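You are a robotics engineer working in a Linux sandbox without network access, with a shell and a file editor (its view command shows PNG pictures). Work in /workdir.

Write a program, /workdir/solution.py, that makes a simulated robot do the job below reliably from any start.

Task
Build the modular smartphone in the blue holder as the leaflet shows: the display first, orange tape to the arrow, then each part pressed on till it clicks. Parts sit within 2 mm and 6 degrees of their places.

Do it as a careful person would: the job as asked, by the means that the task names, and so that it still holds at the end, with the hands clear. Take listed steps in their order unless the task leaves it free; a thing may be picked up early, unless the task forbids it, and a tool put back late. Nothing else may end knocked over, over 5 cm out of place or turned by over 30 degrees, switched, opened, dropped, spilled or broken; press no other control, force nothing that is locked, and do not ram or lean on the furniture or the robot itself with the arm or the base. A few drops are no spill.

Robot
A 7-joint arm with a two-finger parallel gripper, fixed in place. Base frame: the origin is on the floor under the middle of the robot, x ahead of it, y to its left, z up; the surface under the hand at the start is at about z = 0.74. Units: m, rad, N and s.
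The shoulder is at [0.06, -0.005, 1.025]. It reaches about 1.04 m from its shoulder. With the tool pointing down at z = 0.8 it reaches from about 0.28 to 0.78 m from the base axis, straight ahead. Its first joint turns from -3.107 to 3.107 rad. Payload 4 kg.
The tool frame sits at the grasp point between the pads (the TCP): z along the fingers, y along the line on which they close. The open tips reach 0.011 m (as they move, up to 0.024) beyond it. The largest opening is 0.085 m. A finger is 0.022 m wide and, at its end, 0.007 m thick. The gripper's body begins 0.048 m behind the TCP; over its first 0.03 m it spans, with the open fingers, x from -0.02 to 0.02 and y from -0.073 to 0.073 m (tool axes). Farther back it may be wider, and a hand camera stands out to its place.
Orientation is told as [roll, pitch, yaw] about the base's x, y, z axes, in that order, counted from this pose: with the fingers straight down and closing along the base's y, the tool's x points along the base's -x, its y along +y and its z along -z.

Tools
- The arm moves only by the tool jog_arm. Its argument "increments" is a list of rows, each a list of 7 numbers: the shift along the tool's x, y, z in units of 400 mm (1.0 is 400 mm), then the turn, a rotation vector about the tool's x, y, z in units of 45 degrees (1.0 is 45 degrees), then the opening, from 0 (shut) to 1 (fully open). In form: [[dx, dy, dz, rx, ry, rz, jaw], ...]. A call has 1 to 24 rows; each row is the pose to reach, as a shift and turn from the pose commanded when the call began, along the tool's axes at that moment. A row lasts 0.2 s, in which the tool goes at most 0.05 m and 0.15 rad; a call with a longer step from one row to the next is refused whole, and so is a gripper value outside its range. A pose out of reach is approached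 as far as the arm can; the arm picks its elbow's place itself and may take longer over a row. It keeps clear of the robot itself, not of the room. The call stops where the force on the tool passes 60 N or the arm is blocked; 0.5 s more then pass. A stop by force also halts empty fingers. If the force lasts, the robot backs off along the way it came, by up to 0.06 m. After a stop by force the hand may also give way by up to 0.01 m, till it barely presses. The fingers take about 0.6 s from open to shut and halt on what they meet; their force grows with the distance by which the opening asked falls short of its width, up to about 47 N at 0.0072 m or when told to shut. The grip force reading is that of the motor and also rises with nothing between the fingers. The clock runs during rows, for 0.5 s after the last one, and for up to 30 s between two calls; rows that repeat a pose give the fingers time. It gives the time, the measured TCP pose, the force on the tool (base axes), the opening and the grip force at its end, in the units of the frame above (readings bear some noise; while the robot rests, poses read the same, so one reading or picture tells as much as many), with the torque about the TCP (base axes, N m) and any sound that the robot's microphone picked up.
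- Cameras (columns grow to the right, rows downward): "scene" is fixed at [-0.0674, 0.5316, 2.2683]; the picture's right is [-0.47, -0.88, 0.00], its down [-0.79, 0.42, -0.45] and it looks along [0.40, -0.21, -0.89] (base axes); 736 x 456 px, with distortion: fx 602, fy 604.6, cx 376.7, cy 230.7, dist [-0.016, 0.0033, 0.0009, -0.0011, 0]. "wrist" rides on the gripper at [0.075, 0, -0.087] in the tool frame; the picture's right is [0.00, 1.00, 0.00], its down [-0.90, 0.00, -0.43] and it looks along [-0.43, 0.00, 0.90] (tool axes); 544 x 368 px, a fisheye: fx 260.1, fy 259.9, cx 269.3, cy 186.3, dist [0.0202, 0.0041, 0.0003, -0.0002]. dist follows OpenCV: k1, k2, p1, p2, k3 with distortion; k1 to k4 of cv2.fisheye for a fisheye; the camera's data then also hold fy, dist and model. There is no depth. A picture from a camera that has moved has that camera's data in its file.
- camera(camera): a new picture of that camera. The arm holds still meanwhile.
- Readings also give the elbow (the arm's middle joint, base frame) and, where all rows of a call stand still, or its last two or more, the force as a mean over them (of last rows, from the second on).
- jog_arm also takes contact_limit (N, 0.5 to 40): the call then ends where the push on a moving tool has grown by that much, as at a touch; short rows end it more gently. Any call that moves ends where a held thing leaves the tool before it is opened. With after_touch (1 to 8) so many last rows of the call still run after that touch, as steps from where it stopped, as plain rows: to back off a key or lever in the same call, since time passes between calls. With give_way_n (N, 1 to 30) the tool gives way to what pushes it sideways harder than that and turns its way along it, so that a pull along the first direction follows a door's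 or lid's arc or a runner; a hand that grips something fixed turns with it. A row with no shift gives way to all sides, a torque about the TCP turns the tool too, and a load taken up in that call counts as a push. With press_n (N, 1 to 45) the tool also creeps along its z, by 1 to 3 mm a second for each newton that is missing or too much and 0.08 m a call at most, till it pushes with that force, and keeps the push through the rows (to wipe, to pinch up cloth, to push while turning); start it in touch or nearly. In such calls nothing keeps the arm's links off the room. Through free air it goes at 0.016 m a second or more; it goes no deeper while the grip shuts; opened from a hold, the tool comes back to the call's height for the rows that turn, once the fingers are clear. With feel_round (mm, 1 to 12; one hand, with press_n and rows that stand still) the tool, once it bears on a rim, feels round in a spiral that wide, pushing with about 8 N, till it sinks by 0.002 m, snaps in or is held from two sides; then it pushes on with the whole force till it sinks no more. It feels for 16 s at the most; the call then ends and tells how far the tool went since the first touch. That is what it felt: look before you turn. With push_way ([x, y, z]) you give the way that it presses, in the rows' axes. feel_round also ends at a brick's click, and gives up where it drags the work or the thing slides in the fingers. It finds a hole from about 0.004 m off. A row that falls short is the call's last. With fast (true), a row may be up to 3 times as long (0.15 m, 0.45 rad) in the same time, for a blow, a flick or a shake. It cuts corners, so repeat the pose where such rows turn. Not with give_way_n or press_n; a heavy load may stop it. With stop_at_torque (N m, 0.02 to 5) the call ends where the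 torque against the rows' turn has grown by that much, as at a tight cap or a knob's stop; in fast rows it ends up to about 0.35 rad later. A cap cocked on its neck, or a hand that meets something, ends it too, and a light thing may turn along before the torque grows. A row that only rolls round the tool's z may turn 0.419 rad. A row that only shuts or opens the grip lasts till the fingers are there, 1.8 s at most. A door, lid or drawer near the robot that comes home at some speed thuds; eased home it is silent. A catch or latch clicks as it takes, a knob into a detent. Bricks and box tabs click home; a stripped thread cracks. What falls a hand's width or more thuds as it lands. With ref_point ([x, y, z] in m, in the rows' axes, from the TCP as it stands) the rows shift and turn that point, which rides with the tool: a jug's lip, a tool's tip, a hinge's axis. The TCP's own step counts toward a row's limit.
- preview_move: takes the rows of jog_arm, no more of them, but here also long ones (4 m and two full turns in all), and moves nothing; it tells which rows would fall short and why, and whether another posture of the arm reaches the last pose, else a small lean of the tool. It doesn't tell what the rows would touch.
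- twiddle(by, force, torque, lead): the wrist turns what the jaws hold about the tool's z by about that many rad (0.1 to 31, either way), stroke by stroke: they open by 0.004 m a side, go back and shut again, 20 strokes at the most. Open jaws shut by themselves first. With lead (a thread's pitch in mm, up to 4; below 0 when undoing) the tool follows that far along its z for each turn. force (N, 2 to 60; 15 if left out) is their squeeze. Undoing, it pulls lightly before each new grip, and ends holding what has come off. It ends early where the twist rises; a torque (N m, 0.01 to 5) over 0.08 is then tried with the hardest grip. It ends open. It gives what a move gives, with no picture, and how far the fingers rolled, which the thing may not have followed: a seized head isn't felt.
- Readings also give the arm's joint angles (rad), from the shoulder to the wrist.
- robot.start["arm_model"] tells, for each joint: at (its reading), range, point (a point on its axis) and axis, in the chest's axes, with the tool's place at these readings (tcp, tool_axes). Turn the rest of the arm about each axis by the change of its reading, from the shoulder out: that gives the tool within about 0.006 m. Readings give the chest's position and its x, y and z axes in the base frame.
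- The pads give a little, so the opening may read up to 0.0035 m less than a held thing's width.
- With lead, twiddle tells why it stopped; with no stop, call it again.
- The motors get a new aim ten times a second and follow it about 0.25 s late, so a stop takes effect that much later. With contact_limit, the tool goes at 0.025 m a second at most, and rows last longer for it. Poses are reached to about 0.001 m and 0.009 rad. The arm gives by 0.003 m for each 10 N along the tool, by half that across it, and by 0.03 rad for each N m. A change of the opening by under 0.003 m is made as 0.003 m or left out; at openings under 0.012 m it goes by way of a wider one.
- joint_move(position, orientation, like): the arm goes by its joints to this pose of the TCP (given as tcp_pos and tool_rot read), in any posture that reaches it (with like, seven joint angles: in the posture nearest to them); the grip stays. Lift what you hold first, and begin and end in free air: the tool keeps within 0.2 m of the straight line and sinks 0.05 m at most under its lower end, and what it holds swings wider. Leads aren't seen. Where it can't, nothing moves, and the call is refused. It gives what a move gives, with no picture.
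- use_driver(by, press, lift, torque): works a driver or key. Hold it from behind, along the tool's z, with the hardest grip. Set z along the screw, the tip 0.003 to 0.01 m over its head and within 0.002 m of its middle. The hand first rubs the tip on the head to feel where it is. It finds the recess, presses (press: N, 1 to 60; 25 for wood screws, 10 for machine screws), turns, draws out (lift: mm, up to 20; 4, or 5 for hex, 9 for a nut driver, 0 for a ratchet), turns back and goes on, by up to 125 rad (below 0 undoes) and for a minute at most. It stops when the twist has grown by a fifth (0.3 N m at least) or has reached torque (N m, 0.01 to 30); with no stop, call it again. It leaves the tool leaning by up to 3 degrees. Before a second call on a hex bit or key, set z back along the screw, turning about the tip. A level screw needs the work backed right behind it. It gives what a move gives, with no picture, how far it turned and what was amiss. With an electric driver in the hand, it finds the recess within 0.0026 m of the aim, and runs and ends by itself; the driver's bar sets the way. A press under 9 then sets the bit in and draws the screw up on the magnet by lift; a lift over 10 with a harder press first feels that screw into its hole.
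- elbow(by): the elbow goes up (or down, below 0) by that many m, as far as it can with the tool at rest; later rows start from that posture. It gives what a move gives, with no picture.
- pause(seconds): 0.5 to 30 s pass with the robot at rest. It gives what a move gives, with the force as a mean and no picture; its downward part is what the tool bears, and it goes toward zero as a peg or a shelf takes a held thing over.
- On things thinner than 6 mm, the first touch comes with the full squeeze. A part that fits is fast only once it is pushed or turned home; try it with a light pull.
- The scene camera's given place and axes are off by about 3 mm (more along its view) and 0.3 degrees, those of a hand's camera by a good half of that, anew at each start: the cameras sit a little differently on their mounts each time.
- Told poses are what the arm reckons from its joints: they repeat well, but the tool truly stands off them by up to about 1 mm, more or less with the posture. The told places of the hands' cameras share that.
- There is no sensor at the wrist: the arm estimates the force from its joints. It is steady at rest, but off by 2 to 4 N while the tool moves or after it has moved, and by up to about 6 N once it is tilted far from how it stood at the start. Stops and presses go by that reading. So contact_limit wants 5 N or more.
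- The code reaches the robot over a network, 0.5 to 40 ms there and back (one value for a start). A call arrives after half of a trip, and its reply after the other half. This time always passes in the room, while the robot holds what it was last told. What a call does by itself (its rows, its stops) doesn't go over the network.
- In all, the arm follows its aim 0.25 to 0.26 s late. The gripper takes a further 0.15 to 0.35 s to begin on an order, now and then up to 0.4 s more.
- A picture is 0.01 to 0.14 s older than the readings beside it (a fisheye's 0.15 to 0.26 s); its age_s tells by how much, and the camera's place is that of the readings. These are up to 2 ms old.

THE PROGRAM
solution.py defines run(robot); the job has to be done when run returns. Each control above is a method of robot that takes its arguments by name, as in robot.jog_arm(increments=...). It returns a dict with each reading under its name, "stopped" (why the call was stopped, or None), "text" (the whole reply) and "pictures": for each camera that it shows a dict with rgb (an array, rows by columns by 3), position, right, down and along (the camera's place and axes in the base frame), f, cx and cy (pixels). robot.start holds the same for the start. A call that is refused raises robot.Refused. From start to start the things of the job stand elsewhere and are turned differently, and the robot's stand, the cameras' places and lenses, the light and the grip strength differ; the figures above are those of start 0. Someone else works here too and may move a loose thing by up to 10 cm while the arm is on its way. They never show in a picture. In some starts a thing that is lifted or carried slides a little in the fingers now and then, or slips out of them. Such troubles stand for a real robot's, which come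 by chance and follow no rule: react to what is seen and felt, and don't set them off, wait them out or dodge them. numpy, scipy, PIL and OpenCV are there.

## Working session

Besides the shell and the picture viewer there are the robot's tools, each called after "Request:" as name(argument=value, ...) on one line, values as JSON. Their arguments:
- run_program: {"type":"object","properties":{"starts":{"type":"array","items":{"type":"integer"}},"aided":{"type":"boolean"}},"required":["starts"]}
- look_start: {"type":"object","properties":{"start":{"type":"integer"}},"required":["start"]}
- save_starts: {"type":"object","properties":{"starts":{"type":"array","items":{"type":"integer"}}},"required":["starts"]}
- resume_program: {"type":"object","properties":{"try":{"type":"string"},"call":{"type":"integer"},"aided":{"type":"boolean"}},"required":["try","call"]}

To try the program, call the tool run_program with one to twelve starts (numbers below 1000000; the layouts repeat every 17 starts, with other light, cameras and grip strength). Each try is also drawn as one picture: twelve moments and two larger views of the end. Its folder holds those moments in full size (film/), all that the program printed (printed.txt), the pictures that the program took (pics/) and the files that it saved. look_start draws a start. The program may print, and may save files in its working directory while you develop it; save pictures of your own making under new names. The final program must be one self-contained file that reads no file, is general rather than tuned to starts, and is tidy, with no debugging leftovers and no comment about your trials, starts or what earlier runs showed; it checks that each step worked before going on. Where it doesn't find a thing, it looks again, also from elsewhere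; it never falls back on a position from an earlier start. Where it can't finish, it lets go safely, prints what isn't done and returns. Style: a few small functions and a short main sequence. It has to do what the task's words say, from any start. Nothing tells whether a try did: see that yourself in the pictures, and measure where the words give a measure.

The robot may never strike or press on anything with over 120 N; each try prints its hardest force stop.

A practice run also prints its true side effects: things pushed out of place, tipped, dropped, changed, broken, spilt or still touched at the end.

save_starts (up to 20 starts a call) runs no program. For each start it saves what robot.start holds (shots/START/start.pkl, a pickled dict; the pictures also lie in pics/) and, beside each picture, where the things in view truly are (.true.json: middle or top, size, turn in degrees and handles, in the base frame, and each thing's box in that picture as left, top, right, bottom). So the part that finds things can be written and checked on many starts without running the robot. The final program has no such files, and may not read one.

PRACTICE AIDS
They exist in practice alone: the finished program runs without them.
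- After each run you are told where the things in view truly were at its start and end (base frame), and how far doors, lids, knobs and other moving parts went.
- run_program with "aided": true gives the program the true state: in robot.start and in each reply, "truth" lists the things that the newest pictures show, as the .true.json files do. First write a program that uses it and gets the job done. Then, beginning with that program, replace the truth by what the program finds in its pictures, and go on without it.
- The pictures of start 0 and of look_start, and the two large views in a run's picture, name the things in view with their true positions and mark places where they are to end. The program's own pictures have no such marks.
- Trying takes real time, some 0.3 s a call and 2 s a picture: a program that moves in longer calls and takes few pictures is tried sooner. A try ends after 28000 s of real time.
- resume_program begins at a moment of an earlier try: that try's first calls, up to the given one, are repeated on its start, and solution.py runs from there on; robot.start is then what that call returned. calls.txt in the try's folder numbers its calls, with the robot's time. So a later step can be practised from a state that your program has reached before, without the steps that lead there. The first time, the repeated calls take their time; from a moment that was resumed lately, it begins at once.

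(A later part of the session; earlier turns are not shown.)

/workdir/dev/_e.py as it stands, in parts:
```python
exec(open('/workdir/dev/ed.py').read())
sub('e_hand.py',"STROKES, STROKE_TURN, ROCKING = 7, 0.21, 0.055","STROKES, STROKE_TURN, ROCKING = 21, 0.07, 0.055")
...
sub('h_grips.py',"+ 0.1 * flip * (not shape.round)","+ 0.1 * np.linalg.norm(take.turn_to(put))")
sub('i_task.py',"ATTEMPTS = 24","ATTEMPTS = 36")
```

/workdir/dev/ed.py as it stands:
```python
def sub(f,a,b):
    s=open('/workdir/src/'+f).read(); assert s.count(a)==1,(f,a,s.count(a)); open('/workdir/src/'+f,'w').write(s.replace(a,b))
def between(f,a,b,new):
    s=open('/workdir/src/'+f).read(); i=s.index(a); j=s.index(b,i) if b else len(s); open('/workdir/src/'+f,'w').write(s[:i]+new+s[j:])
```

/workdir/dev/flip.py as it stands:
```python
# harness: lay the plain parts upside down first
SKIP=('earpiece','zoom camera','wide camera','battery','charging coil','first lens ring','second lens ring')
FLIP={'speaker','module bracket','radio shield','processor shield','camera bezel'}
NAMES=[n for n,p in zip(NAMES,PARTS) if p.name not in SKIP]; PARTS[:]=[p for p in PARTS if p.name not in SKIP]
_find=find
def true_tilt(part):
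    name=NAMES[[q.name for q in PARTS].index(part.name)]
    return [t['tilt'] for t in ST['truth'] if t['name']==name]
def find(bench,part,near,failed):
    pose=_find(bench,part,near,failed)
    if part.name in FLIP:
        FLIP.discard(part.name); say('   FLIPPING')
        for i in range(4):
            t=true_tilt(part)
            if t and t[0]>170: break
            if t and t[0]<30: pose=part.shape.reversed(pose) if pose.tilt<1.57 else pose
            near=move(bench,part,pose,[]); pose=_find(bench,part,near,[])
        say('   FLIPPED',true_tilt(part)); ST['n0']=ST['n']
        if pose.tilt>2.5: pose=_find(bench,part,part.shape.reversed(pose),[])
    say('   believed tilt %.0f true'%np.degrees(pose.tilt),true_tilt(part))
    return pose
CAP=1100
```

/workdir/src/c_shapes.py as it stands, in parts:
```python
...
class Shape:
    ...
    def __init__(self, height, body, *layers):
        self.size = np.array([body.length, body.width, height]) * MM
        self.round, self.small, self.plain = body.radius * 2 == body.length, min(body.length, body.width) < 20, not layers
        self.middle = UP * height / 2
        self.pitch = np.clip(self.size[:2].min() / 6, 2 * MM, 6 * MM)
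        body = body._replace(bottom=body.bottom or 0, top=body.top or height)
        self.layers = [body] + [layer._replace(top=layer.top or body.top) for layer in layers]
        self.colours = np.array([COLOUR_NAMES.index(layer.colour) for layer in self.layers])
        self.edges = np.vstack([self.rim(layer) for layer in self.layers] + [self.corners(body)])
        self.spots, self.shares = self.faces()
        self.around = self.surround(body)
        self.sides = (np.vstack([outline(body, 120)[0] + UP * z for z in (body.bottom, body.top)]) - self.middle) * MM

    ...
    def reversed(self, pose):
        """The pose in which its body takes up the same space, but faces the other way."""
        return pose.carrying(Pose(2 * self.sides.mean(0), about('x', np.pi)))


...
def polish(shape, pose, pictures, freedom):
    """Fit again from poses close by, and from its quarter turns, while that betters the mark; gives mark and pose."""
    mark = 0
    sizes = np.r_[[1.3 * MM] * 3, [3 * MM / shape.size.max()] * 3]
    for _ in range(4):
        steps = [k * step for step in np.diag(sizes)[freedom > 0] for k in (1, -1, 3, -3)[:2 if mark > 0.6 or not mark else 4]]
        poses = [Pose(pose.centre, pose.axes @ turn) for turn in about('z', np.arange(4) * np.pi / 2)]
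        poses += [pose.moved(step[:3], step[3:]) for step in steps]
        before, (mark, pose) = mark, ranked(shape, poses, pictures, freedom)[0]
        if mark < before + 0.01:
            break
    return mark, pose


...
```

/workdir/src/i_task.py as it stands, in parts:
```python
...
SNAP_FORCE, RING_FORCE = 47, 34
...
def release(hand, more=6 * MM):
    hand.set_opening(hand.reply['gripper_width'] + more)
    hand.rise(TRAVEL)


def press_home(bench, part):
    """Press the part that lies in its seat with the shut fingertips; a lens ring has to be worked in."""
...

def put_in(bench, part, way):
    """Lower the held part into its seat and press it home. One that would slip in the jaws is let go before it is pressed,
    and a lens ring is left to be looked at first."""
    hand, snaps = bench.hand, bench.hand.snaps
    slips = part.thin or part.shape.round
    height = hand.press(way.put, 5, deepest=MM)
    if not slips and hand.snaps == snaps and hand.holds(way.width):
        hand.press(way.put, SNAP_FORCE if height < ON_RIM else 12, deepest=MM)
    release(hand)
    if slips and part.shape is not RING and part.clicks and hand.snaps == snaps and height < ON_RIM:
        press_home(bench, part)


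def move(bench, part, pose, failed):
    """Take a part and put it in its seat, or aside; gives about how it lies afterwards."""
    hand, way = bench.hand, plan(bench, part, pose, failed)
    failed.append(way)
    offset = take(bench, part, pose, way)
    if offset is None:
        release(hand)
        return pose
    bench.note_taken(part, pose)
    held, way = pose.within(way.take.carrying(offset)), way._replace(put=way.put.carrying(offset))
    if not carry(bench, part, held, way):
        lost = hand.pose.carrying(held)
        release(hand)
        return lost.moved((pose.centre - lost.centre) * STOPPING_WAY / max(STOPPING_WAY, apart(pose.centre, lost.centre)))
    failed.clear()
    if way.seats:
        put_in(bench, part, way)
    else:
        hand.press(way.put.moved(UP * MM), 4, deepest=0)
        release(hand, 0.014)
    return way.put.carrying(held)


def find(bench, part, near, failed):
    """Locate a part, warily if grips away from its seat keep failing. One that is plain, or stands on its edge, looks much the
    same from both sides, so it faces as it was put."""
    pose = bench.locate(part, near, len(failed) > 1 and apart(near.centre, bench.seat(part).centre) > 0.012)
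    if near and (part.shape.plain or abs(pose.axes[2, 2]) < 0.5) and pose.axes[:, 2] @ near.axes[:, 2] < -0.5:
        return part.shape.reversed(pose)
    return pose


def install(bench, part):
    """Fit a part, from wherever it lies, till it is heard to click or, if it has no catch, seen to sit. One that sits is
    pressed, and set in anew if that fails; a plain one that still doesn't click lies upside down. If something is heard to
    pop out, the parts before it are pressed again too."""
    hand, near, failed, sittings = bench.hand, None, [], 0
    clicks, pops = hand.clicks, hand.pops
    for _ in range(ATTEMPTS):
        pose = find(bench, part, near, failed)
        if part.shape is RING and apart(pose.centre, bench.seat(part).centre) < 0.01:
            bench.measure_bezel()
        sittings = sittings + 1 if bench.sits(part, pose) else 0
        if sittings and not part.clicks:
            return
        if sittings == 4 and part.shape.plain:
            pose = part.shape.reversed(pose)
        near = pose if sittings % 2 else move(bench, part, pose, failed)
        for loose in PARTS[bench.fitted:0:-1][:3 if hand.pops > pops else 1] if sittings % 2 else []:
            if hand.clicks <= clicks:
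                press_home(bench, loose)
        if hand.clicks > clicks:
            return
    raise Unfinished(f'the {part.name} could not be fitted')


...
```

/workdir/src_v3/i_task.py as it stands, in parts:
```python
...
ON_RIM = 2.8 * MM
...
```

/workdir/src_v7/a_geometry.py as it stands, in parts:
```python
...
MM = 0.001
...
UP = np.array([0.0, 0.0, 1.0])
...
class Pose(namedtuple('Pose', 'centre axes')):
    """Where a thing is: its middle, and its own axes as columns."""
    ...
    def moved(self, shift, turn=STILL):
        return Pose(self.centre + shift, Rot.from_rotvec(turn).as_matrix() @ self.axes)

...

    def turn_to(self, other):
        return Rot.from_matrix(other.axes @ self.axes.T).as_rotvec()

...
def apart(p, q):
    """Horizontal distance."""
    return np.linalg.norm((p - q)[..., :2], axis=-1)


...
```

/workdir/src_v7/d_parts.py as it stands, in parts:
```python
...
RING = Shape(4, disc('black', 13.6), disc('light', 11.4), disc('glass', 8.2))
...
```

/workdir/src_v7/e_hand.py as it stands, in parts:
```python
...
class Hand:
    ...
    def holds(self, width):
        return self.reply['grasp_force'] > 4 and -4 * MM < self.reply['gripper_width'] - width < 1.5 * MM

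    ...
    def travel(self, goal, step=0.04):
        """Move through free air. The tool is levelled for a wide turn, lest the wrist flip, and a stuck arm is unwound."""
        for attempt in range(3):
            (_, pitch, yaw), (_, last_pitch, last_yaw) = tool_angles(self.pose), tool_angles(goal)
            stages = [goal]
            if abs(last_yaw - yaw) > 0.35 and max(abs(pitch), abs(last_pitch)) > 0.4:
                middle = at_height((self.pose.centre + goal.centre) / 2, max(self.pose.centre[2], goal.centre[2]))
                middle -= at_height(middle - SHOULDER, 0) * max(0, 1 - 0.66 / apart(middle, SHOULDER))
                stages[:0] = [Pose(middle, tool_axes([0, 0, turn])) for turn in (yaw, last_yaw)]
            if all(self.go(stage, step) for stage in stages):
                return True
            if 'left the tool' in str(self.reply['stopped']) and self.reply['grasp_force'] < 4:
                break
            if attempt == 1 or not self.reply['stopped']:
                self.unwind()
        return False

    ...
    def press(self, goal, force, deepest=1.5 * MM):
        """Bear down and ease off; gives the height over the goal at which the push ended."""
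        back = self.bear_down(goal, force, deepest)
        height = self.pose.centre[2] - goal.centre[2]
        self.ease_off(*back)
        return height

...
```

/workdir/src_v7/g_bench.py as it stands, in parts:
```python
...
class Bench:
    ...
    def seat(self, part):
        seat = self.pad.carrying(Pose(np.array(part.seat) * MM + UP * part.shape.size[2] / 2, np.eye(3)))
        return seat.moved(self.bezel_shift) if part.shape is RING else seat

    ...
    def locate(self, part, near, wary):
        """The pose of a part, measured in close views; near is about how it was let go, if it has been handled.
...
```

View /workdir/dev/v1.png

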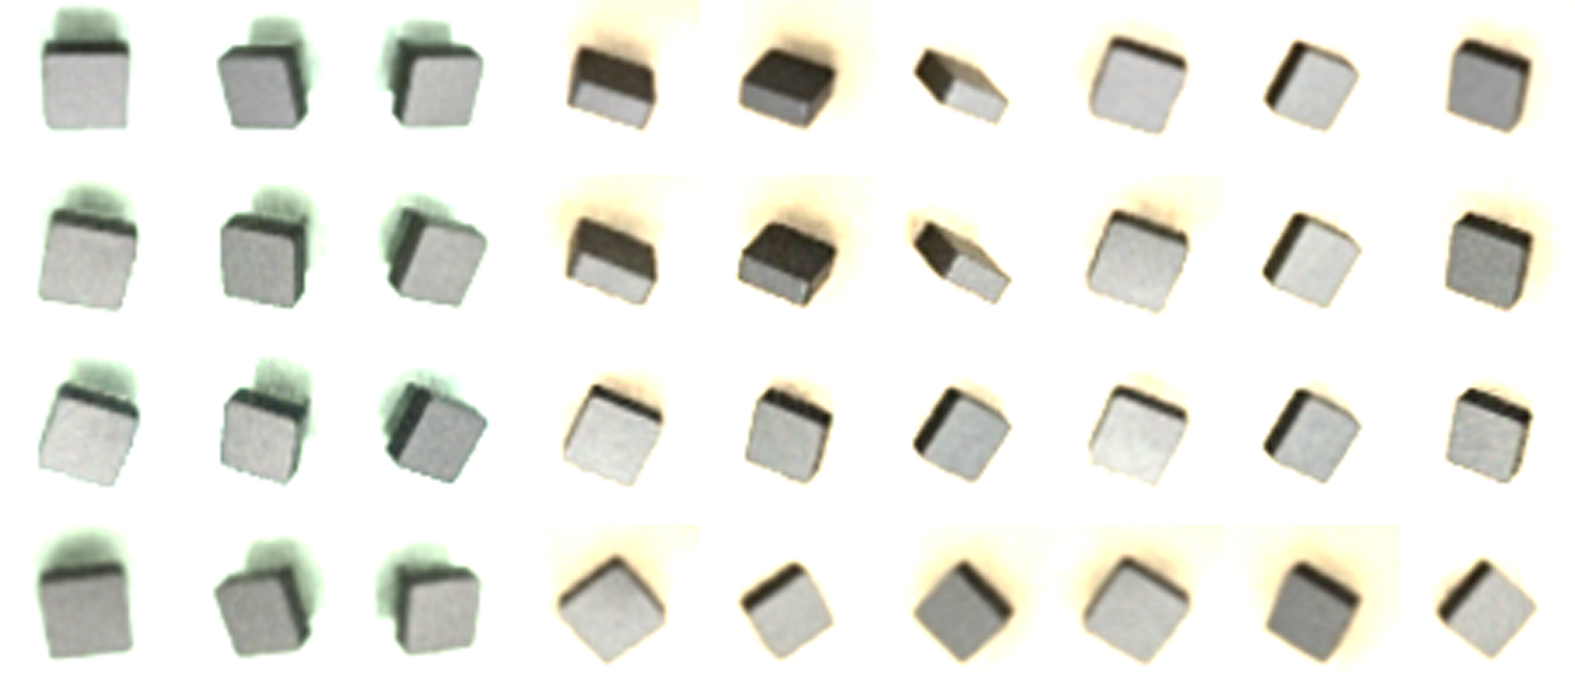

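```bash
cd /workdir && cp src_v7/*.py src/ && python3 - <<'E'
exec(open('/workdir/dev/ed.py').read())
sub('a_geometry.py',"""    def turn_to(self, other):""","""    def reversed(self):
        return Pose(self.centre, self.axes * [1, -1, -1])

    def turn_to(self, other):""")
sub('c_shapes.py',"""        self.middle = UP * height / 2
""","""        self.plain = not layers and max(body.length, body.width) < 20
        self.middle = UP * height / 2
""")
between('i_task.py','def put_in(bench','def move(bench','''def put_in(bench, part, way):
    """Lower the held part into its seat and press it home. One that would slip in the jaws is let go before it is pressed,
    and a lens ring is left to be looked at first. False if it was pressed right down in the jaws, yet didn't click."""
    hand, snaps = bench.hand, bench.hand.snaps
    slips = part.thin or part.shape.round
    height, lowest = hand.press(way.put, 5, deepest=MM), np.inf
    if not slips and hand.snaps == snaps and hand.holds(way.width):
        lowest = hand.press(way.put, SNAP_FORCE if height < ON_RIM else 12, deepest=MM)
    release(hand)
    if slips and part.shape is not RING and part.clicks and hand.snaps == snaps and height < ON_RIM:
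        press_home(bench, part)
    return hand.snaps > snaps or lowest > MM


''')
sub('i_task.py','''    """Take a part and put it in its seat, or aside; gives about how it lies afterwards."""''',
'''    """Take a part and put it in its seat, or aside; gives about how it lies afterwards. A plain part looks the same from both
    sides, and shows that it is upside down only by going in without a click."""''')
sub('i_task.py','''    if way.seats:
        put_in(bench, part, way)
    else:
        hand.press(way.put.moved(UP * MM), 4, deepest=0)
        release(hand, 0.014)
    return''','''    if not way.seats:
        hand.press(way.put.moved(UP * MM), 4, deepest=0)
        release(hand, 0.014)
    elif not put_in(bench, part, way) and part.shape.plain:
        held = held.reversed()
    return''')
between('i_task.py','def find(bench','def install','''def find(bench, part, near, failed):
    """Locate a part, warily if grips away from its seat keep failing. One that is plain, or stands on its edge, is taken to
    face as it was put."""
    pose = bench.locate(part, near, len(failed) > 1 and apart(near.centre, bench.seat(part).centre) > 0.012)
    if near and (part.shape.plain or abs(pose.axes[2, 2]) < 0.5) and pose.axes[:, 2] @ near.axes[:, 2] < -0.5:
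        return pose.reversed()
    return pose


''')
s=open('dev/flip.py').read()
s=s.replace("part.shape.reversed(pose)","pose.reversed()").replace("FLIP={'speaker','module bracket','radio shield','processor shield','camera bezel'}","FLIP={'speaker','radio shield','processor shield'}").replace("'second lens ring')","'second lens ring','back shell','camera bezel')").replace("CAP=1100","CAP=700")
s=s.replace("""            near=move(bench,part,pose,[]); pose=_find(bench,part,near,[])
""","""            near=move(bench,part,pose,[]); pose=_find(bench,part,near,[])
            if pose.tilt<0.3: break
""").replace("range(4)","range(3)")
open('dev/flip.py','w').write(s)
E
./mk.sh dev/flip.py; awk '/== core/,/== vib/' runs/060_start132/trace.txt | cut -c1-220; awk '/== processor/,/== earp/' runs/060_start126/trace.txt | cut -c1-220;  awk '/== battery/,/== charg/' runs/060_start127/trace.txt | cut -c1-220; awk '/== module/,/== logic/' runs/060_start130/trace.txt | cut -c1-220; grep -h "was blocked\|limit at" runs/0[45-6]*/trace.txt | grep -v work_in | grep -v "^$" | wc -l
```

```text
1517 solution.py
== core frame #116 t=156
   inspect #116 at [568. 333. 755.] -> 0.82 [568.4 332.6 754.6] y-90.2 t0 
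   plan [568, 333, 769]@[0, 270] -> [586, 95, 776]@[0, 270] w60 
   take True e [0.3 0.3 0.2] w 59.9 F 22
   carry True w 59.9 F 22
    press F5 -> 1.3 | [0.2 -0.5 1.4]0 [0.5 -0.1 1.3]3 [0.4 0. 1.3]5 [0. 0.1 1.4]0
     press F6 -> 1.1 | [0.2 -0.  1.2]2 [0.1 -0.  1.1]4 [0.1 -0.  1.1]5 [0.1 -0.  1.2]0
     #186 put_in/press_home/press t=244 stopped in row 2: the force on the tool passed its limit at 60 N (the readings are from after the stop); the commanded pose is now the measured one snap [585.2  94.5 784.9] [-1.4, 
     press F50 -> -0.2 | [0.4 0.1 0.3]28 [0.4 0.1 0.2]33 [0.3 0.1 0.1]37 [-0.2 -0.4 -0.2]2
== vibration motor #187 t=246
== processor shield #500 t=621
   inspect #500 at [ 488. -162.  749.] -> 0.93 [ 486.5 -161.6  754.2] y-90.3 t0 
   plan [486, -162, 777]@[0, 180] -> [600, 115, 788]@[0, 180] w12 
   take True e [ 0.7  0.5 -0.6] w 12.0 F 39
   carry True w 12.0 F 39
    press F5 -> 1.2 | [0.1 0.1 1.3]2 [0.2 0.1 1.2]4 [-0.1 0.1 1.2]7 [-0.8 -0.1 1. ]1
     #543 install/put_in/press t=676  snap [601.1 115.5 787.7] [-0.7, -0.2, 19.4]
     #545 install/put_in/press t=678  pop [601.  115.6 788.4] [0.1, 1.3, 1.9]
    press F47 -> 0.5 | [0.2 0.1 0.6]15 [0.2 0.3 0.5]19 [0.2 0.3 0.5]19 [0.1 0.4 1.2]1
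   inspect #547 at [600. 115. 765.] -> 0.91 [599.7 115.1 766.3] y-89.7 t0 
    press F6 -> 0.7 | [0.6 0.2 1. ]3 [0.1 0.4 0.9]4 [0.3 0.4 0.7]7 [0.4 0.4 0.9]3
     #575 install/press_home/press t=709  snap [600.6 115.5 791.8] [0.8, 0.9, 10.3]
    press F50 -> -0.3 | [0.6 0.4 0.7]7 [0.4 0.3 -0.3]10 [0.4 0.3 -0.3]10 [0.4 0.3 -0.1]3
== earpiece #578 t=713
== battery #692 t=870
   inspect #692 at [577. 231. 755.] -> 0.90 [577.  230.5 754.9] y-91.6 t0 
   plan [577, 230, 776]@[0, 268] -> [585, 104, 785]@[0, 270] w42 
   take True e [ 0.6  0.5 -0.3] w 42.0 F 35
   carry True w 42.0 F 35
    press F5 -> 1.5 | [0.3 0.1 1.6]2 [0.4 0.1 1.5]4 [0.1 0.2 1.5]7 [-0.1 0.1 1.6]1
     #727 install/put_in/press t=911  snap [585.5 105.2 784.3] [-0.9, 0.3, 21.9]
     #729 install/put_in/press t=914  pop [585.3 105.7 785.3] [0.8, 1.4, 3.8]
    press F47 -> 0.2 | [0.4 0.2 1.3]19 [0.3 -0.2 0.2]21 [0.3 -0.2 0.2]21 [0.1 0.3 1.2]3
    rival_mark 0.00
   inspect #731 at [585. 104. 764.] -> 0.73 [585.5 104.6 765.7] y-89.9 t0 
    press F6 -> 1.5 | [0.2 0.1 1.6]4 [0.1 0. 1.5]5 [0.3 0. 1.5]9 [0.1 0. 1.6]2
     #761 install/press_home/press t=949  snap [585.4 104.7 790.9] [-2.0, 1.5, 21.8]
    press F50 -> 0.1 | [0.4 -0.2 1.3]17 [0.2 -0.3 0.1]21 [0.2 -0.3 0.1]21 [0.3 -0.3 0.2]4
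== charging coil #764 t=953
== module bracket #358 t=459
    rival_mark 0.23
   inspect #358 at [ 619. -104.  749.] -> 0.76 [ 616.7 -104.5  754.2] y91.0 t0 
   plan [617, -104, 775]@[0, 181] -> [535, 249, 787]@[0, 180] w18 
   take True e [0.1 0.1 0.4] w 18.0 F 41
   carry True w 18.0 F 41
    press F5 -> 5.3 | [0.1 0.2 5.5]0 [0.3 0.3 5.4]2 [0.2 0.3 5.3]5 [-0.  0.3 5.4]0
    press F12 -> 5.1 | [0.6 -0.5 5.1]8 [0.6 -0.5 5.1]10 [0.5 -0.6 5.1]13 [0.5 -0.5 5.2]0
    rival_mark 0.00
   inspect #401 at [535. 249. 766.] -> 0.66 [537.2 248.8 768.2] y90.0 t4 
   plan [525, 249, 791]@[20, 180] -> [523, 249, 789]@[20, 180] w18 
   take True e [-0.3 -0.3  0.8] w 18.0 F 40
   carry True w 18.0 F 40
    press F5 -> 1.5 | [0.4 -0.2 1.9]0 [0.3 -0.1 1.6]3 [0.2 0. 1.5]5 [0. -0.1 1.8]0
     #440 install/put_in/press t=566  snap [522.8 248.9 788.9] [-2.2, 0.0, 13.4]
    press F47 -> -0.8 | [0. 0.4 0.5]9 [0.1 0.1 -0.8]13 [0.1 0.1 -0.8]13 [0.2 0.2 -0.6]0
== logic board #444 t=572
41
```

Request:
run_program(starts=[133,126,131,128], aided=true)

```text
start 133: the program ran to its end; ended at 2218 s after 1516 calls; force stops 0; side effects: none; picture: runs/062_start133/film.png
truly, at the start (base frame, m): display module middle [0.515, 0.447, 0.753], turned -90.0 degrees; core frame middle [0.61, 0.447, 0.754], turned -90.0 degrees; speaker module middle [0.539, 0.092, 0.755], turned -108.0 degrees; charging port module middle [0.523, 0.042, 0.755], turned -108.0 degrees; vibration motor middle [0.507, -0.007, 0.755], turned -108.0 degrees; module bracket middle [0.657, -0.111, 0.754], turned -108.0 degrees; logic board middle [0.515, 0.333, 0.753], turned -90.0 degrees; processor shield middle [0.491, -0.057, 0.754], turned -108.0 degrees; radio shield middle [0.592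, 0.074, 0.754], turned -108.0 degrees; sim holder middle [0.575, 0.025, 0.754], turned -108.0 degrees; wide camera middle [0.559, -0.024, 0.754], turned -108.0 degrees; zoom camera middle [0.543, -0.074, 0.754], turned -108.0 degrees; slim battery middle [0.61, 0.333, 0.755], turned -90.0 degrees; charging coil middle [0.705, 0.333, 0.754], turned -90.0 degrees; teal back shell middle [0.705, 0.447, 0.755], turned -90.0 degrees; camera bezel middle [0.681, -0.037, 0.754], turned -108.0 degrees
truly, at the end (base frame, m): display module middle [0.548, 0.206, 0.741], turned -88.0 degrees; core frame middle [0.548, 0.206, 0.745], turned -88.0 degrees; module bracket middle [0.546, 0.26, 0.75], turned -87.0 degrees; logic board middle [0.55, 0.164, 0.747], turned -88.0 degrees; processor shield middle [0.491, -0.057, 0.754], turned -108.0 degrees; radio shield middle [0.636, 0.165, 0.758], turned -94.0 degrees; sim holder middle [0.533, 0.176, 0.75], turned -88.0 degrees; wide camera middle [0.559, -0.024, 0.754], turned -108.0 degrees; zoom camera middle [0.543, -0.074, 0.754], turned -108.0 degrees; earpiece module middle [0.644, 0.057, 0.754], turned -108.0 degrees; slim battery middle [0.61, 0.333, 0.755], turned -90.0 degrees; charging coil middle [0.706, 0.337, 0.754], turned -90.0 degrees; teal back shell middle [0.705, 0.447, 0.755], turned -90.0 degrees; camera bezel middle [0.681, -0.037, 0.754], turned -108.0 degrees; housing parts board middle [0.61, 0.407, 0.749], turned -90.0 degrees; phone leaflet middle [0.883, 0.175, 0.873], turned -89.0 degrees
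EXC obot.pause(seconds=0.5))
              ~~~~~~~~~~~~~~~~^^^^^^^^^^^^^
  File "solution.py", line 1422, in call
    if ST['n']>5000 or ST['n']-ST.get('n0',0)>(2000 if 'ring' in str(ST['part']) else CAP): ST['n0']=ST['n']; raise RuntimeError('cap')
                                                                                                              ^^^^^^^^^^^^^^^^^^^^^^^^^
RuntimeError: cap

Stopped: cap. Not fitted: radio shield, processor shield
calls 1516 snaps 7 pops 0 last radio shield real 2234 cpu 538

start 126: the program ran to its end; ended at 1688 s after 1095 calls; force stops 0; side effects: none; picture: runs/062_start126/film.png
truly, at the start (base frame, m): display module middle [0.478, 0.381, 0.753], turned -88.0 degrees; core frame middle [0.573, 0.385, 0.754], turned -88.0 degrees; speaker module middle [0.487, -0.005, 0.755], turned -90.0 degrees; charging port module middle [0.487, -0.057, 0.755], turned -90.0 degrees; vibration motor middle [0.487, -0.109, 0.755], turned -90.0 degrees; module bracket middle [0.662, -0.161, 0.754], turned -90.0 degrees; logic board middle [0.483, 0.267, 0.753], turned -88.0 degrees; processor shield middle [0.487, -0.161, 0.754], turned -90.0 degrees; radio shield middle [0.542, -0.005, 0.754], turned -90.0 degrees; sim holder middle [0.542, -0.057, 0.754], turned -90.0 degrees; wide camera middle [0.542, -0.109, 0.754], turned -90.0 degrees; zoom camera middle [0.542, -0.161, 0.754], turned -90.0 degrees; earpiece module middle [0.597, -0.005, 0.754], turned -90.0 degrees; slim battery middle [0.578, 0.271, 0.755], turned -88.0 degrees; charging coil middle [0.673, 0.275, 0.754], turned -88.0 degrees; teal back shell middle [0.668, 0.389, 0.755], turned -88.0 degrees
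truly, at the end (base frame, m): display module middle [0.504, 0.211, 0.75], turned 69.0 degrees; core frame middle [0.504, 0.21, 0.754], turned 69.0 degrees; speaker module middle [0.445, 0.175, 0.748], turned 71.0 degrees; charging port module middle [0.448, 0.178, 0.763], turned 52.0 degrees; vibration motor middle [0.502, 0.154, 0.75], turned 71.0 degrees; module bracket middle [0.662, -0.161, 0.754], turned -90.0 degrees; logic board middle [0.482, 0.273, 0.754], turned -90.0 degrees; processor shield middle [0.487, -0.161, 0.754], turned -90.0 degrees; radio shield middle [0.542, -0.005, 0.754], turned -90.0 degrees; sim holder middle [0.542, -0.057, 0.754], turned -90.0 degrees; wide camera middle [0.542, -0.109, 0.754], turned -90.0 degrees; zoom camera middle [0.542, -0.161, 0.754], turned -90.0 degrees; earpiece module middle [0.597, -0.005, 0.754], turned -90.0 degrees; slim battery middle [0.574, 0.272, 0.755], turned -88.0 degrees; charging coil middle [0.667, 0.278, 0.754], turned -83.0 degrees; teal back shell middle [0.665, 0.394, 0.755], turned -88.0 degrees
EXC era(camera='wrist'))
              ~~~~~~~~~~~~~~~~~^^^^^^^^^^^^^^^^
  File "solution.py", line 1422, in call
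    if ST['n']>5000 or ST['n']-ST.get('n0',0)>(2000 if 'ring' in str(ST['part']) else CAP): ST['n0']=ST['n']; raise RuntimeError('cap')
                                                                                                              ^^^^^^^^^^^^^^^^^^^^^^^^^
RuntimeError: cap

Stopped: cap. Not fitted: speaker, module bracket, logic board, SIM holder, radio shield, processor shield
calls 1095 snaps 3 pops 1 last speaker real 1849 cpu 562

start 131: the program ran to its end; ended at 1520 s after 1083 calls; force stops 0; side effects: none; picture: runs/062_start131/film.png
truly, at the start (base frame, m): display module middle [0.556, 0.438, 0.753], turned -87.0 degrees; core frame middle [0.651, 0.443, 0.754], turned -87.0 degrees; speaker module middle [0.552, 0.079, 0.755], turned -101.0 degrees; charging port module middle [0.542, 0.028, 0.755], turned -101.0 degrees; vibration motor middle [0.532, -0.023, 0.755], turned -101.0 degrees; module bracket middle [0.694, -0.108, 0.754], turned -101.0 degrees; logic board middle [0.561, 0.324, 0.753], turned -87.0 degrees; processor shield middle [0.522, -0.074, 0.754], turned -101.0 degrees; radio shield middle [0.606, 0.068, 0.754], turned -101.0 degrees; sim holder middle [0.596, 0.017, 0.754], turned -101.0 degrees; wide camera middle [0.586, -0.034, 0.754], turned -101.0 degrees; zoom camera middle [0.576, -0.085, 0.754], turned -101.0 degrees; earpiece module middle [0.66, 0.058, 0.754], turned -101.0 degrees; slim battery middle [0.656, 0.329, 0.755], turned -87.0 degrees; charging coil middle [0.751, 0.333, 0.754], turned -87.0 degrees; teal back shell middle [0.746, 0.447, 0.755], turned -87.0 degrees
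truly, at the end (base frame, m): core frame middle [0.605, 0.243, 0.748], turned 87.0 degrees; speaker module middle [0.574, 0.188, 0.75], turned 73.0 degrees; charging port module middle [0.604, 0.189, 0.749], turned 87.0 degrees; vibration motor middle [0.62, 0.188, 0.749], turned 76.0 degrees; module bracket middle [0.694, -0.108, 0.754], turned -101.0 degrees; logic board middle [0.552, 0.326, 0.753], turned -105.0 degrees; processor shield middle [0.522, -0.074, 0.754], turned -101.0 degrees; radio shield middle [0.606, 0.068, 0.754], turned -101.0 degrees; sim holder middle [0.596, 0.017, 0.754], turned -101.0 degrees; wide camera middle [0.586, -0.034, 0.754], turned -101.0 degrees; zoom camera middle [0.576, -0.085, 0.754], turned -101.0 degrees; earpiece module middle [0.66, 0.058, 0.754], turned -101.0 degrees; slim battery middle [0.659, 0.335, 0.755], turned -93.0 degrees; charging coil middle [0.751, 0.333, 0.754], turned -87.0 degrees; teal back shell middle [0.746, 0.447, 0.755], turned -87.0 degrees; camera bezel middle [0.709, -0.031, 0.754], turned -101.0 degrees
EXC    ~~~~~~~~~~~~~~~~~~^^^^^^^^^^^^^^^^^^^^^^^^^^^^^^^^^^^^^^^^^^^^^^^
  File "solution.py", line 1422, in call
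    if ST['n']>5000 or ST['n']-ST.get('n0',0)>(2000 if 'ring' in str(ST['part']) else CAP): ST['n0']=ST['n']; raise RuntimeError('cap')
                                                                                                              ^^^^^^^^^^^^^^^^^^^^^^^^^
RuntimeError: cap

Stopped: cap. Not fitted: speaker, module bracket, logic board, SIM holder, radio shield, processor shield
calls 1083 snaps 3 pops 0 last speaker real 1418 cpu 213

start 128: the program ran to its end; ended at 1758 s after 1082 calls; force stops 0; side effects: none; picture: runs/062_start128/film.png
truly, at the start (base frame, m): display module middle [0.535, 0.336, 0.753], turned -91.0 degrees; core frame middle [0.629, 0.335, 0.754], turned -91.0 degrees; speaker module middle [0.54, -0.041, 0.755], turned -83.0 degrees; charging port module middle [0.546, -0.093, 0.755], turned -83.0 degrees; vibration motor middle [0.552, -0.144, 0.755], turned -83.0 degrees; module bracket middle [0.732, -0.175, 0.754], turned -83.0 degrees; logic board middle [0.533, 0.222, 0.753], turned -91.0 degrees; processor shield middle [0.559, -0.196, 0.754], turned -83.0 degrees; radio shield middle [0.594, -0.034, 0.754], turned -83.0 degrees; sim holder middle [0.601, -0.086, 0.754], turned -83.0 degrees; wide camera middle [0.607, -0.138, 0.754], turned -83.0 degrees; zoom camera middle [0.613, -0.189, 0.754], turned -83.0 degrees; earpiece module middle [0.649, -0.028, 0.754], turned -83.0 degrees; slim battery middle [0.628, 0.221, 0.755], turned -91.0 degrees; charging coil middle [0.723, 0.219, 0.754], turned -91.0 degrees; teal back shell middle [0.724, 0.333, 0.755], turned -91.0 degrees
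truly, at the end (base frame, m): display module middle [0.596, 0.128, 0.751], turned 81.0 degrees; core frame middle [0.596, 0.128, 0.748], turned 81.0 degrees; speaker module middle [0.56, 0.107, 0.743], turned 38.0 degrees; module bracket middle [0.732, -0.175, 0.754], turned -83.0 degrees; logic board middle [0.533, 0.222, 0.753], turned -91.0 degrees; processor shield middle [0.559, -0.196, 0.754], turned -83.0 degrees; radio shield middle [0.594, -0.035, 0.755], turned -83.0 degrees; sim holder middle [0.601, -0.086, 0.754], turned -83.0 degrees; wide camera middle [0.607, -0.138, 0.754], turned -83.0 degrees; zoom camera middle [0.613, -0.189, 0.754], turned -83.0 degrees; earpiece module middle [0.649, -0.028, 0.755], turned -83.0 degrees; slim battery middle [0.628, 0.222, 0.755], turned -93.0 degrees; charging coil middle [0.723, 0.219, 0.754], turned -91.0 degrees; teal back shell middle [0.724, 0.333, 0.755], turned -91.0 degrees; camera bezel middle [0.723, -0.097, 0.754], turned -83.0 degrees; lens ring middle [0.623, -0.066, 0.747], turned 14.0 degrees
EXC    ~~~~~~~~~~~~~~~~~~^^^^^^^^^^^^^^^^^^^^^^^^^^^^^^^^^^^^^^^^^^^^^^^
  File "solution.py", line 1422, in call
    if ST['n']>5000 or ST['n']-ST.get('n0',0)>(2000 if 'ring' in str(ST['part']) else CAP): ST['n0']=ST['n']; raise RuntimeError('cap')
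                                                                                                              ^^^^^^^^^^^^^^^^^^^^^^^^^
RuntimeError: cap

Stopped: cap. Not fitted: speaker, module bracket, logic board, SIM holder, radio shield, processor shield
calls 1082 snaps 3 pops 0 last speaker real 1928 cpu 639
```

```bash
cd /workdir; for s in 126 131 128; do echo "#### $s"; awk '/FLIPPED/,0' runs/062_start$s/trace.txt | grep -v "press F4 \|press F6 \|rival_mark" | cut -c1-190 | head -20; done;  echo "#### 133"; awk '/FLIPPED/,0' runs/062_start133/trace.txt | grep -v "press F4 \|press F6 \|rival_mark" | cut -c1-190 | head -85
```

```text
#### 126
   FLIPPED [180]
   believed tilt 0 true [180]
   plan [426, 115, 766]@[0, 168] -> [603, 199, 787]@[0, 180] w16 
    press F5 -> -0.2 | [-0.2 -0.1 0. ]0 [0.2 0.1 -0.1]1 [0.2 0.1 -0.2]4 [0.1 0.1 -0.1]0
   take True e [ 0.2  0.1 -0.2] w 16.0 F 42
   carry True w 16.0 F 42
    press F5 -> -0.2 | [0.5 0.1 -0. ]3 [0.4 0.1 -0. ]4 [0.3 0.1 -0.2]8 [-0.  0.1 -0.1]0
    press F47 -> -1.0 | [0.1 0.1 -0.9]43 [0.1 0.1 -0.9]46 [-0.  0.1 -1. ]47 [0.2 -0.1 -0.3]1
   inspect #437 at [601. 199. 764.] -> 0.72 [600.4 197.8 764.2] y-0.7 t0 err [-0.6 -0.2  0.2] y89.3 (tilt 180)
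   believed tilt 180 true [180]
   plan [581, 198, 784]@[57, 179] -> [426, 181, 768]@[-33, 340] w16 ASIDE roll 0 bite 5.7
   take True e [-0.1  0.9  1.1] w 16.0 F 43
     #466 install/carry t=574  pop [425.2 182.4 775.2] [0.9, 1.3, -0.2]
   carry True w 16.0 F 44
   inspect #482 at [445. 175. 748.] -> 0.26 [446.2 176.2 741.5] y166.3 t0 err [ 1.2  1.2 -6.5] y-84.7 (tilt 90)
   inspect #493 at [547. 237. 757.] -> 0.41 [546.9 239.3 748. ] y87.6 t64 err [101.9  64.3  -0. ] y16.6 (tilt 90)
   inspect #502 at [556. 205. 769.] -> 0.48 [533.6 198.4 748.9] y-5.4 t58 err [88.6 23.4  0.9] y-76.4 (tilt 90)
   inspect #511 at [557. 144. 771.] -> 0.34 [570.5 163.9 769.1] y113.0 t63 err [125.5 -11.1  21.1] y42.0 (tilt 90)
   inspect #520 at [505. 141. 767.] -> 0.23 [515.2 168.4 734.7] y-107.3 t68 err [ 70.2  -6.6 -13.3] y1.7 (tilt 90)
   inspect #529 at [453. 174. 749.] -> 0.26 [446.5 174.7 745. ] y161.9 t0 err [ 1.5 -0.3 -3. ] y-89.1 (tilt 90)
#### 131
   FLIPPED [180]
   believed tilt 0 true [180]
   plan [528, 184, 766]@[0, 156] -> [703, 248, 787]@[0, 180] w16 
    press F5 -> -0.2 | [0.5 -0. -0.2]3 [0.5 0.1 -0.2]5 [0.4 -0. -0.2]8 [-0.1 -0.1 -0.2]0
   take True e [ 0.2  0.1 -0. ] w 16.1 F 31
   carry True w 16.1 F 31
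    press F5 -> 0.3 | [0.3 -0.2 0.8]1 [0.4 -0.3 0.3]3 [0.4 -0.2 0.3]5 [-0.1 0.5 0.4]0
    press F47 -> -1.1 | [-0.3 0.6 -1. ]28 [-0.2 0.5 -1. ]32 [-0.1 0.6 -1.1]36 [0.2 0.6 -0.7]1
   inspect #416 at [701. 248. 764.] -> 0.86 [701.5 247.4 764. ] y-89.2 t0 err [ 0.5 -1.6 -0. ] y-0.2 (tilt 180)
   believed tilt 180 true [180]
   plan [682, 247, 784]@[57, 181] -> [557, 202, 768]@[-33, 336] w16 ASIDE roll 0 bite 5.7
   take True e [ 0.1  0.5 -0.1] w 16.1 F 37
   carry True w 16.1 F 37
   inspect #455 at [575. 194. 748.] -> 0.56 [551.1 197.8 743. ] y67.4 t0 err [ 0.1 -1.2 -0. ] y-0.6 (tilt 0)
   believed tilt 0 true [0]
   plan [547, 199, 766]@[0, 337] -> [705, 248, 787]@[0, 180] w16 
    press F5 -> -0.4 | [0.1 0.2 -0.4]3 [0.1 0.1 -0.4]4 [0.1 0.2 -0.4]8 [-0.2 -0.1 -0.4]1
   take True e [-0.   0.2 -0.5] w 16.1 F 30
   carry True w 16.1 F 30
    press F5 -> -2.0 | [-0.3 0.  1.8]1 [-0.1 -0.1 0.3]1 [-0.1 -0.1 -2. ]1 [0. -0.1 -1.6]1
#### 128
   FLIPPED [180]
   believed tilt 0 true [180]
   plan [532, 119, 766]@[0, 147] -> [702, 149, 786]@[0, 180] w16 
    press F5 -> -0.5 | [0.1 -0.2 -0.4]2 [-0.1 -0.1 -0.4]4 [-0.1 -0. -0.5]6 [-0.5 -0.1 -0.5]3
   take True e [-0.9 -0.1 -1. ] w 16.0 F 50
   carry True w 16.0 F 50
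    press F5 -> 0.3 | [0.1 0.3 0.4]3 [0. 0.2 0.4]4 [-0.1 0.2 0.3]5 [-0.2 0.2 0.5]0
     #430 install/put_in/press t=529 stopped in row 2: the arm was blocked (hand on something outside); the commanded pose is now the measured one  [703.1 148.5 786. ] [-2.8, 0.3, 4.4]
    press F47 -> 0.2 | [0.4 0.1 -0.2]37 [0.3 0.1 -0.2]39 [0.4 0.1 -0.3]41 [0.8 -0.  0.2]4
   inspect #432 at [700. 149. 763.] -> 0.70 [700.3 148.6 764.1] y-179.2 t0 err [-0.7 -0.4  0.1] y-89.2 (tilt 180)
   believed tilt 180 true [180]
   plan [681, 148, 784]@[57, 181] -> [558, 106, 768]@[-33, 326] w16 ASIDE roll 0 bite 5.7
   take True e [0.5 0.8 0.1] w 16.0 F 41
   carry True w 16.0 F 41
   inspect #471 at [574.  95. 748.] -> 0.25 [565.4  74.4 751. ] y75.1 t13 err [  5.4 -32.6   8. ] y37.1 (tilt 0)
   inspect #482 at [661. 129. 771.] -> 0.29 [671.5 115.7 770.9] y-167.1 t117 err [111.5   8.7  27.9] y-25.1 (tilt 0)
   inspect #491 at [661.  57. 771.] -> 0.27 [674.6  76.  777.4] y45.5 t118 err [114.6 -31.   34.4] y7.5 (tilt 0)
   inspect #500 at [661. 152. 777.] -> 0.37 [638.6 144.7 757.4] y-112.9 t57 err [78.6 37.7 14.4] y29.1 (tilt 0)
   inspect #509 at [695. 197. 762.] -> 0.30 [701.1 209.9 753.5] y77.5 t66 err [141.1 102.9  10.5] y39.5 (tilt 0)
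   inspect #518 at [634. 173. 772.] -> 0.39 [633.1 147.8 748.4] y106.6 t65 err [73.1 40.8  5.4] y68.6 (tilt 0)
#### 133
   FLIPPED []
   believed tilt 0 true []
   plan [488, 226, 766]@[0, 164] -> [653, 250, 787]@[0, 180] w16 
    press F5 -> -0.4 | [0.4 0.5 -0.4]2 [0.3 0.5 -0.4]3 [0.4 0.6 -0.4]6 [0.4 0.6 -0.4]2
   take True e [-0.4  0.3 -0.2] w 16.0 F 68
   carry True w 16.0 F 68
    press F5 -> -0.7 | [0.2 -0.2 0.2]3 [-0.2 0.4 -0.5]4 [-0.3 0.4 -0.7]6 [-0.2 0.4 -0.6]0
    press F47 -> -1.0 | [-0.2 0.4 -0.9]24 [-0.2 0.3 -0.9]29 [0.  0.4 -1. ]35 [0.1 0.5 -0.6]0
   inspect #449 at [651. 250. 764.] -> 0.70 [651.5 249.2 764.3] y90.0 t0 err [0.5 1.2 0.3] y-0.0 (tilt 180)
   believed tilt 180 true [180]
   plan [632, 249, 784]@[57, 180] -> [507, 203, 768]@[-33, 338] w16 ASIDE roll 0 bite 5.7
   take True e [ 1.2 -0.5  0.3] w 16.0 F 44
   carry True w 16.0 F 43
   inspect #491 at [525. 196. 748.] -> 0.70 [525.6 195.5 748. ] y-112.6 t90 err [0.6 0.5 0. ] y0.4 (tilt 90)
   believed tilt 90 true [90]
   plan [532, 193, 765]@[0, 157] -> [472, 176, 763]@[57, 250] w16 ASIDE roll 0 bite 15.8
    press F5 -> -0.2 | [0.4 -0.2 -0.2]0 [0.1 0.2 -0.2]2 [-0.  0.2 -0.2]5 [-0.1 0.4 -0.2]0
   take True e [ 0.1  0.  -0.3] w 16.0 F 44
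   carry True w 16.0 F 44
    unwind #531
   inspect #531 at [475. 186. 748.] -> 0.86 [474.9 185.8 743. ] y160.1 t0 err [-0.1  0.8 -0. ] y0.1 (tilt 0)
   believed tilt 0 true [0]
   plan [477, 185, 766]@[0, 160] -> [653, 250, 787]@[0, 180] w16 
    press F5 -> -0.2 | [-0.3 -0. -0.2]1 [-0.3 0.1 -0.2]3 [-0.3 -0. -0.2]5 [-0.3 -0. -0.1]-1
   take True e [ 0.1  0.3 -0.6] w 16.0 F 52
   carry True w 16.0 F 51
    press F5 -> 1.4 | [0.4 -0.1 1.5]0 [0.6 -0.  1.5]2 [0.5 0.2 1.4]4 [0.3 0.3 1.6]0
     #573 install/put_in/press t=700  snap [653.4 249.1 786.2] [-0.7, 1.7, 22.6]
    press F47 -> 0.0 | [0.4 0.3 1.2]18 [0.3 0.1 0. ]22 [0.3 0.1 0. ]22 [0.3 0.2 0.1]0
== module bracket #577 t=706
   inspect #577 at [ 657. -110.  752.] -> 0.81 [ 656.8 -110.5  754.3] y-108.2 t0 err [-0.2  0.5  0.3] y-0.2 (tilt 0)
   believed tilt 0 true [0]
   plan [657, -110, 776]@[0, 162] -> [635, 250, 787]@[0, 180] w18 
   take True e [ 0.3 -0.2  0.2] w 18.0 F 49
   carry True w 18.0 F 49
    press F5 -> 1.3 | [-0.2 0.2 1.4]1 [0.4 0.1 1.4]3 [0.4 -0.  1.3]5 [0.2 -0.1 1.5]0
     #612 install/put_in/press t=756  snap [635.2 248.9 787.2] [-1.3, -0.6, 17.9]
    press F47 -> -0.4 | [-0.2 -0.1 0.5]17 [-0.2 -0.1 -0.4]17 [-0.2 -0.1 -0.4]17 [-0.1 -0. -0.3]1
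== logic board #616 t=761
   inspect #616 at [515. 335. 753.] -> 0.64 [515.2 333.7 753.8] y-89.9 t0 err [0.2 0.7 0.8] y0.1 (tilt 0)
   believed tilt 0 true [0]
   plan [515, 334, 771]@[0, 270] -> [635, 153, 779]@[0, 270] w52 
   take True e [-0.4  0.8 -0. ] w 52.0 F 32
   carry True w 52.0 F 32
    press F5 -> 3.1 | [0.5 -0.5 3.3]1 [0.5 -0.5 3.2]2 [0.5 -0.4 3.1]5 [0.5 -0.3 3.3]-1
   inspect #653 at [635. 153. 762.] -> 0.60 [635.7 152.6 764.3] y-90.4 t0 err [0.7 0.6 0.3] y-0.4 (tilt 0)
   believed tilt 0 true [0]
     #682 install/press_home/press t=836  snap [634.6 152.6 787.3] [-3.3, 1.3, 22.4]
    press F50 -> 0.8 | [0.1 0.3 1.9]18 [-0.6 0.3 0.8]22 [-0.6 0.3 0.8]22 [-0.4 0.2 1.2]0
== SIM holder #685 t=840
   inspect #685 at [571.  20. 764.] -> 0.67 [575.3  25.9 754. ] y-107.8 t0 err [0.3 0.9 0. ] y0.2 (tilt 0)
   believed tilt 0 true [0]
   plan [575, 26, 777]@[0, 162] -> [618, 166, 788]@[0, 180] w12 
   take True e [-0.3  1.   0.6] w 12.1 F 50
   carry True w 12.1 F 51
    press F5 -> 0.7 | [0.4 -0.  0.9]1 [0.4 -0.3 0.9]2 [0.2 -0.2 0.7]5 [0.1 -0.2 1. ]0
     #732 install/put_in/press t=896  snap [617.5 164.7 788. ] [-1.1, 0.8, 8.5]
    press F47 -> -0.3 | [0.6 -0.2 0.8]3 [-0.1 -0.4 -0.3]8 [-0.1 -0.4 -0.3]7 [0. -0.4 -0.1]0
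== radio shield #736 t=901
   inspect #736 at [591.  73. 749.] -> 0.79 [591.6  75.1 754.5] y71.7 t0 err [-0.4  1.1  0.5] y-0.3 (tilt 0)
   FLIPPING
   plan [576, 80, 775]@[57, 162] -> [506, 203, 767]@[-33, 338] w12 ASIDE roll 0 bite 5.1
   take True e [ 0.1 -0.1 -0.3] w 12.1 F 52
   carry True w 12.1 F 52
   inspect #767 at [525. 196. 750.] -> 0.62 [526.6 197.9 744.4] y-112.9 t91 err [-0.4  0.9  0.4] y-0.9 (tilt 90)
   plan [533, 195, 765]@[0, 157] -> [475, 164, 763]@[57, 248] w12 ASIDE roll 0 bite 8.9
    press F5 -> -0.2 | [0.2 -0.2 -0.2]2 [0.2 -0.1 -0.2]4 [0.2 0. -0.2]7 [-0.2 0.1 -0.1]0
   take True e [-0.2  0.  -0.3] w 12.1 F 48
   carry True w 12.1 F 48
    unwind #802
   inspect #802 at [480. 176. 745.] -> 0.58 [478.8 175.7 742.3] y159.3 t0 err [-0.2  0.7  0.3] y-0.7 (tilt 180)
   FLIPPED [180]
   believed tilt 0 true [180]
   plan [480, 179, 765]@[0, 249] -> [637, 166, 788]@[0, 180] w12 
    press F5 -> -0.2 | [0.4 -0.1 -0.2]1 [0.4 -0.1 -0.2]4 [0.4 0. -0.2]7 [0.2 0. -0.2]0
   take False e [ 0.3 -0.2 -0.3] w 4.4 F 0
   inspect #836 at [479. 176. 742.] -> 0.00 
   inspect #845 at [447. 124. 747.] -> 0.73 [443.3 122.3 742.3] y162.4 t0 err [0.3 1.3 0.3] y-0.6 (tilt 180)
   believed tilt 0 true [180]
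   plan [445, 126, 765]@[0, 252] -> [637, 166, 788]@[0, 180] w12 
    press F5 -> -0.1 | [0.2 -0. -0. ]1 [0.2 -0. -0.1]3 [0.2 -0.1 -0.1]5 [0.1 -0.1 -0. ]0
   take True e [ 0.   0.2 -0.3] w 12.1 F 42
   carry True w 12.1 F 41
    press F5 -> 0.6 | [0.2 0.2 1.1]0 [0.4 0.2 0.7]0 [0.1 -0.1 0.6]3 [0.1 -0.1 0.7]1
    press F47 -> 0.1 | [0.1 -0.  0.1]45 [0. -0.  0.1]47 [0. -0.  0.1]49 [0.2 -0.  0.6]3
```

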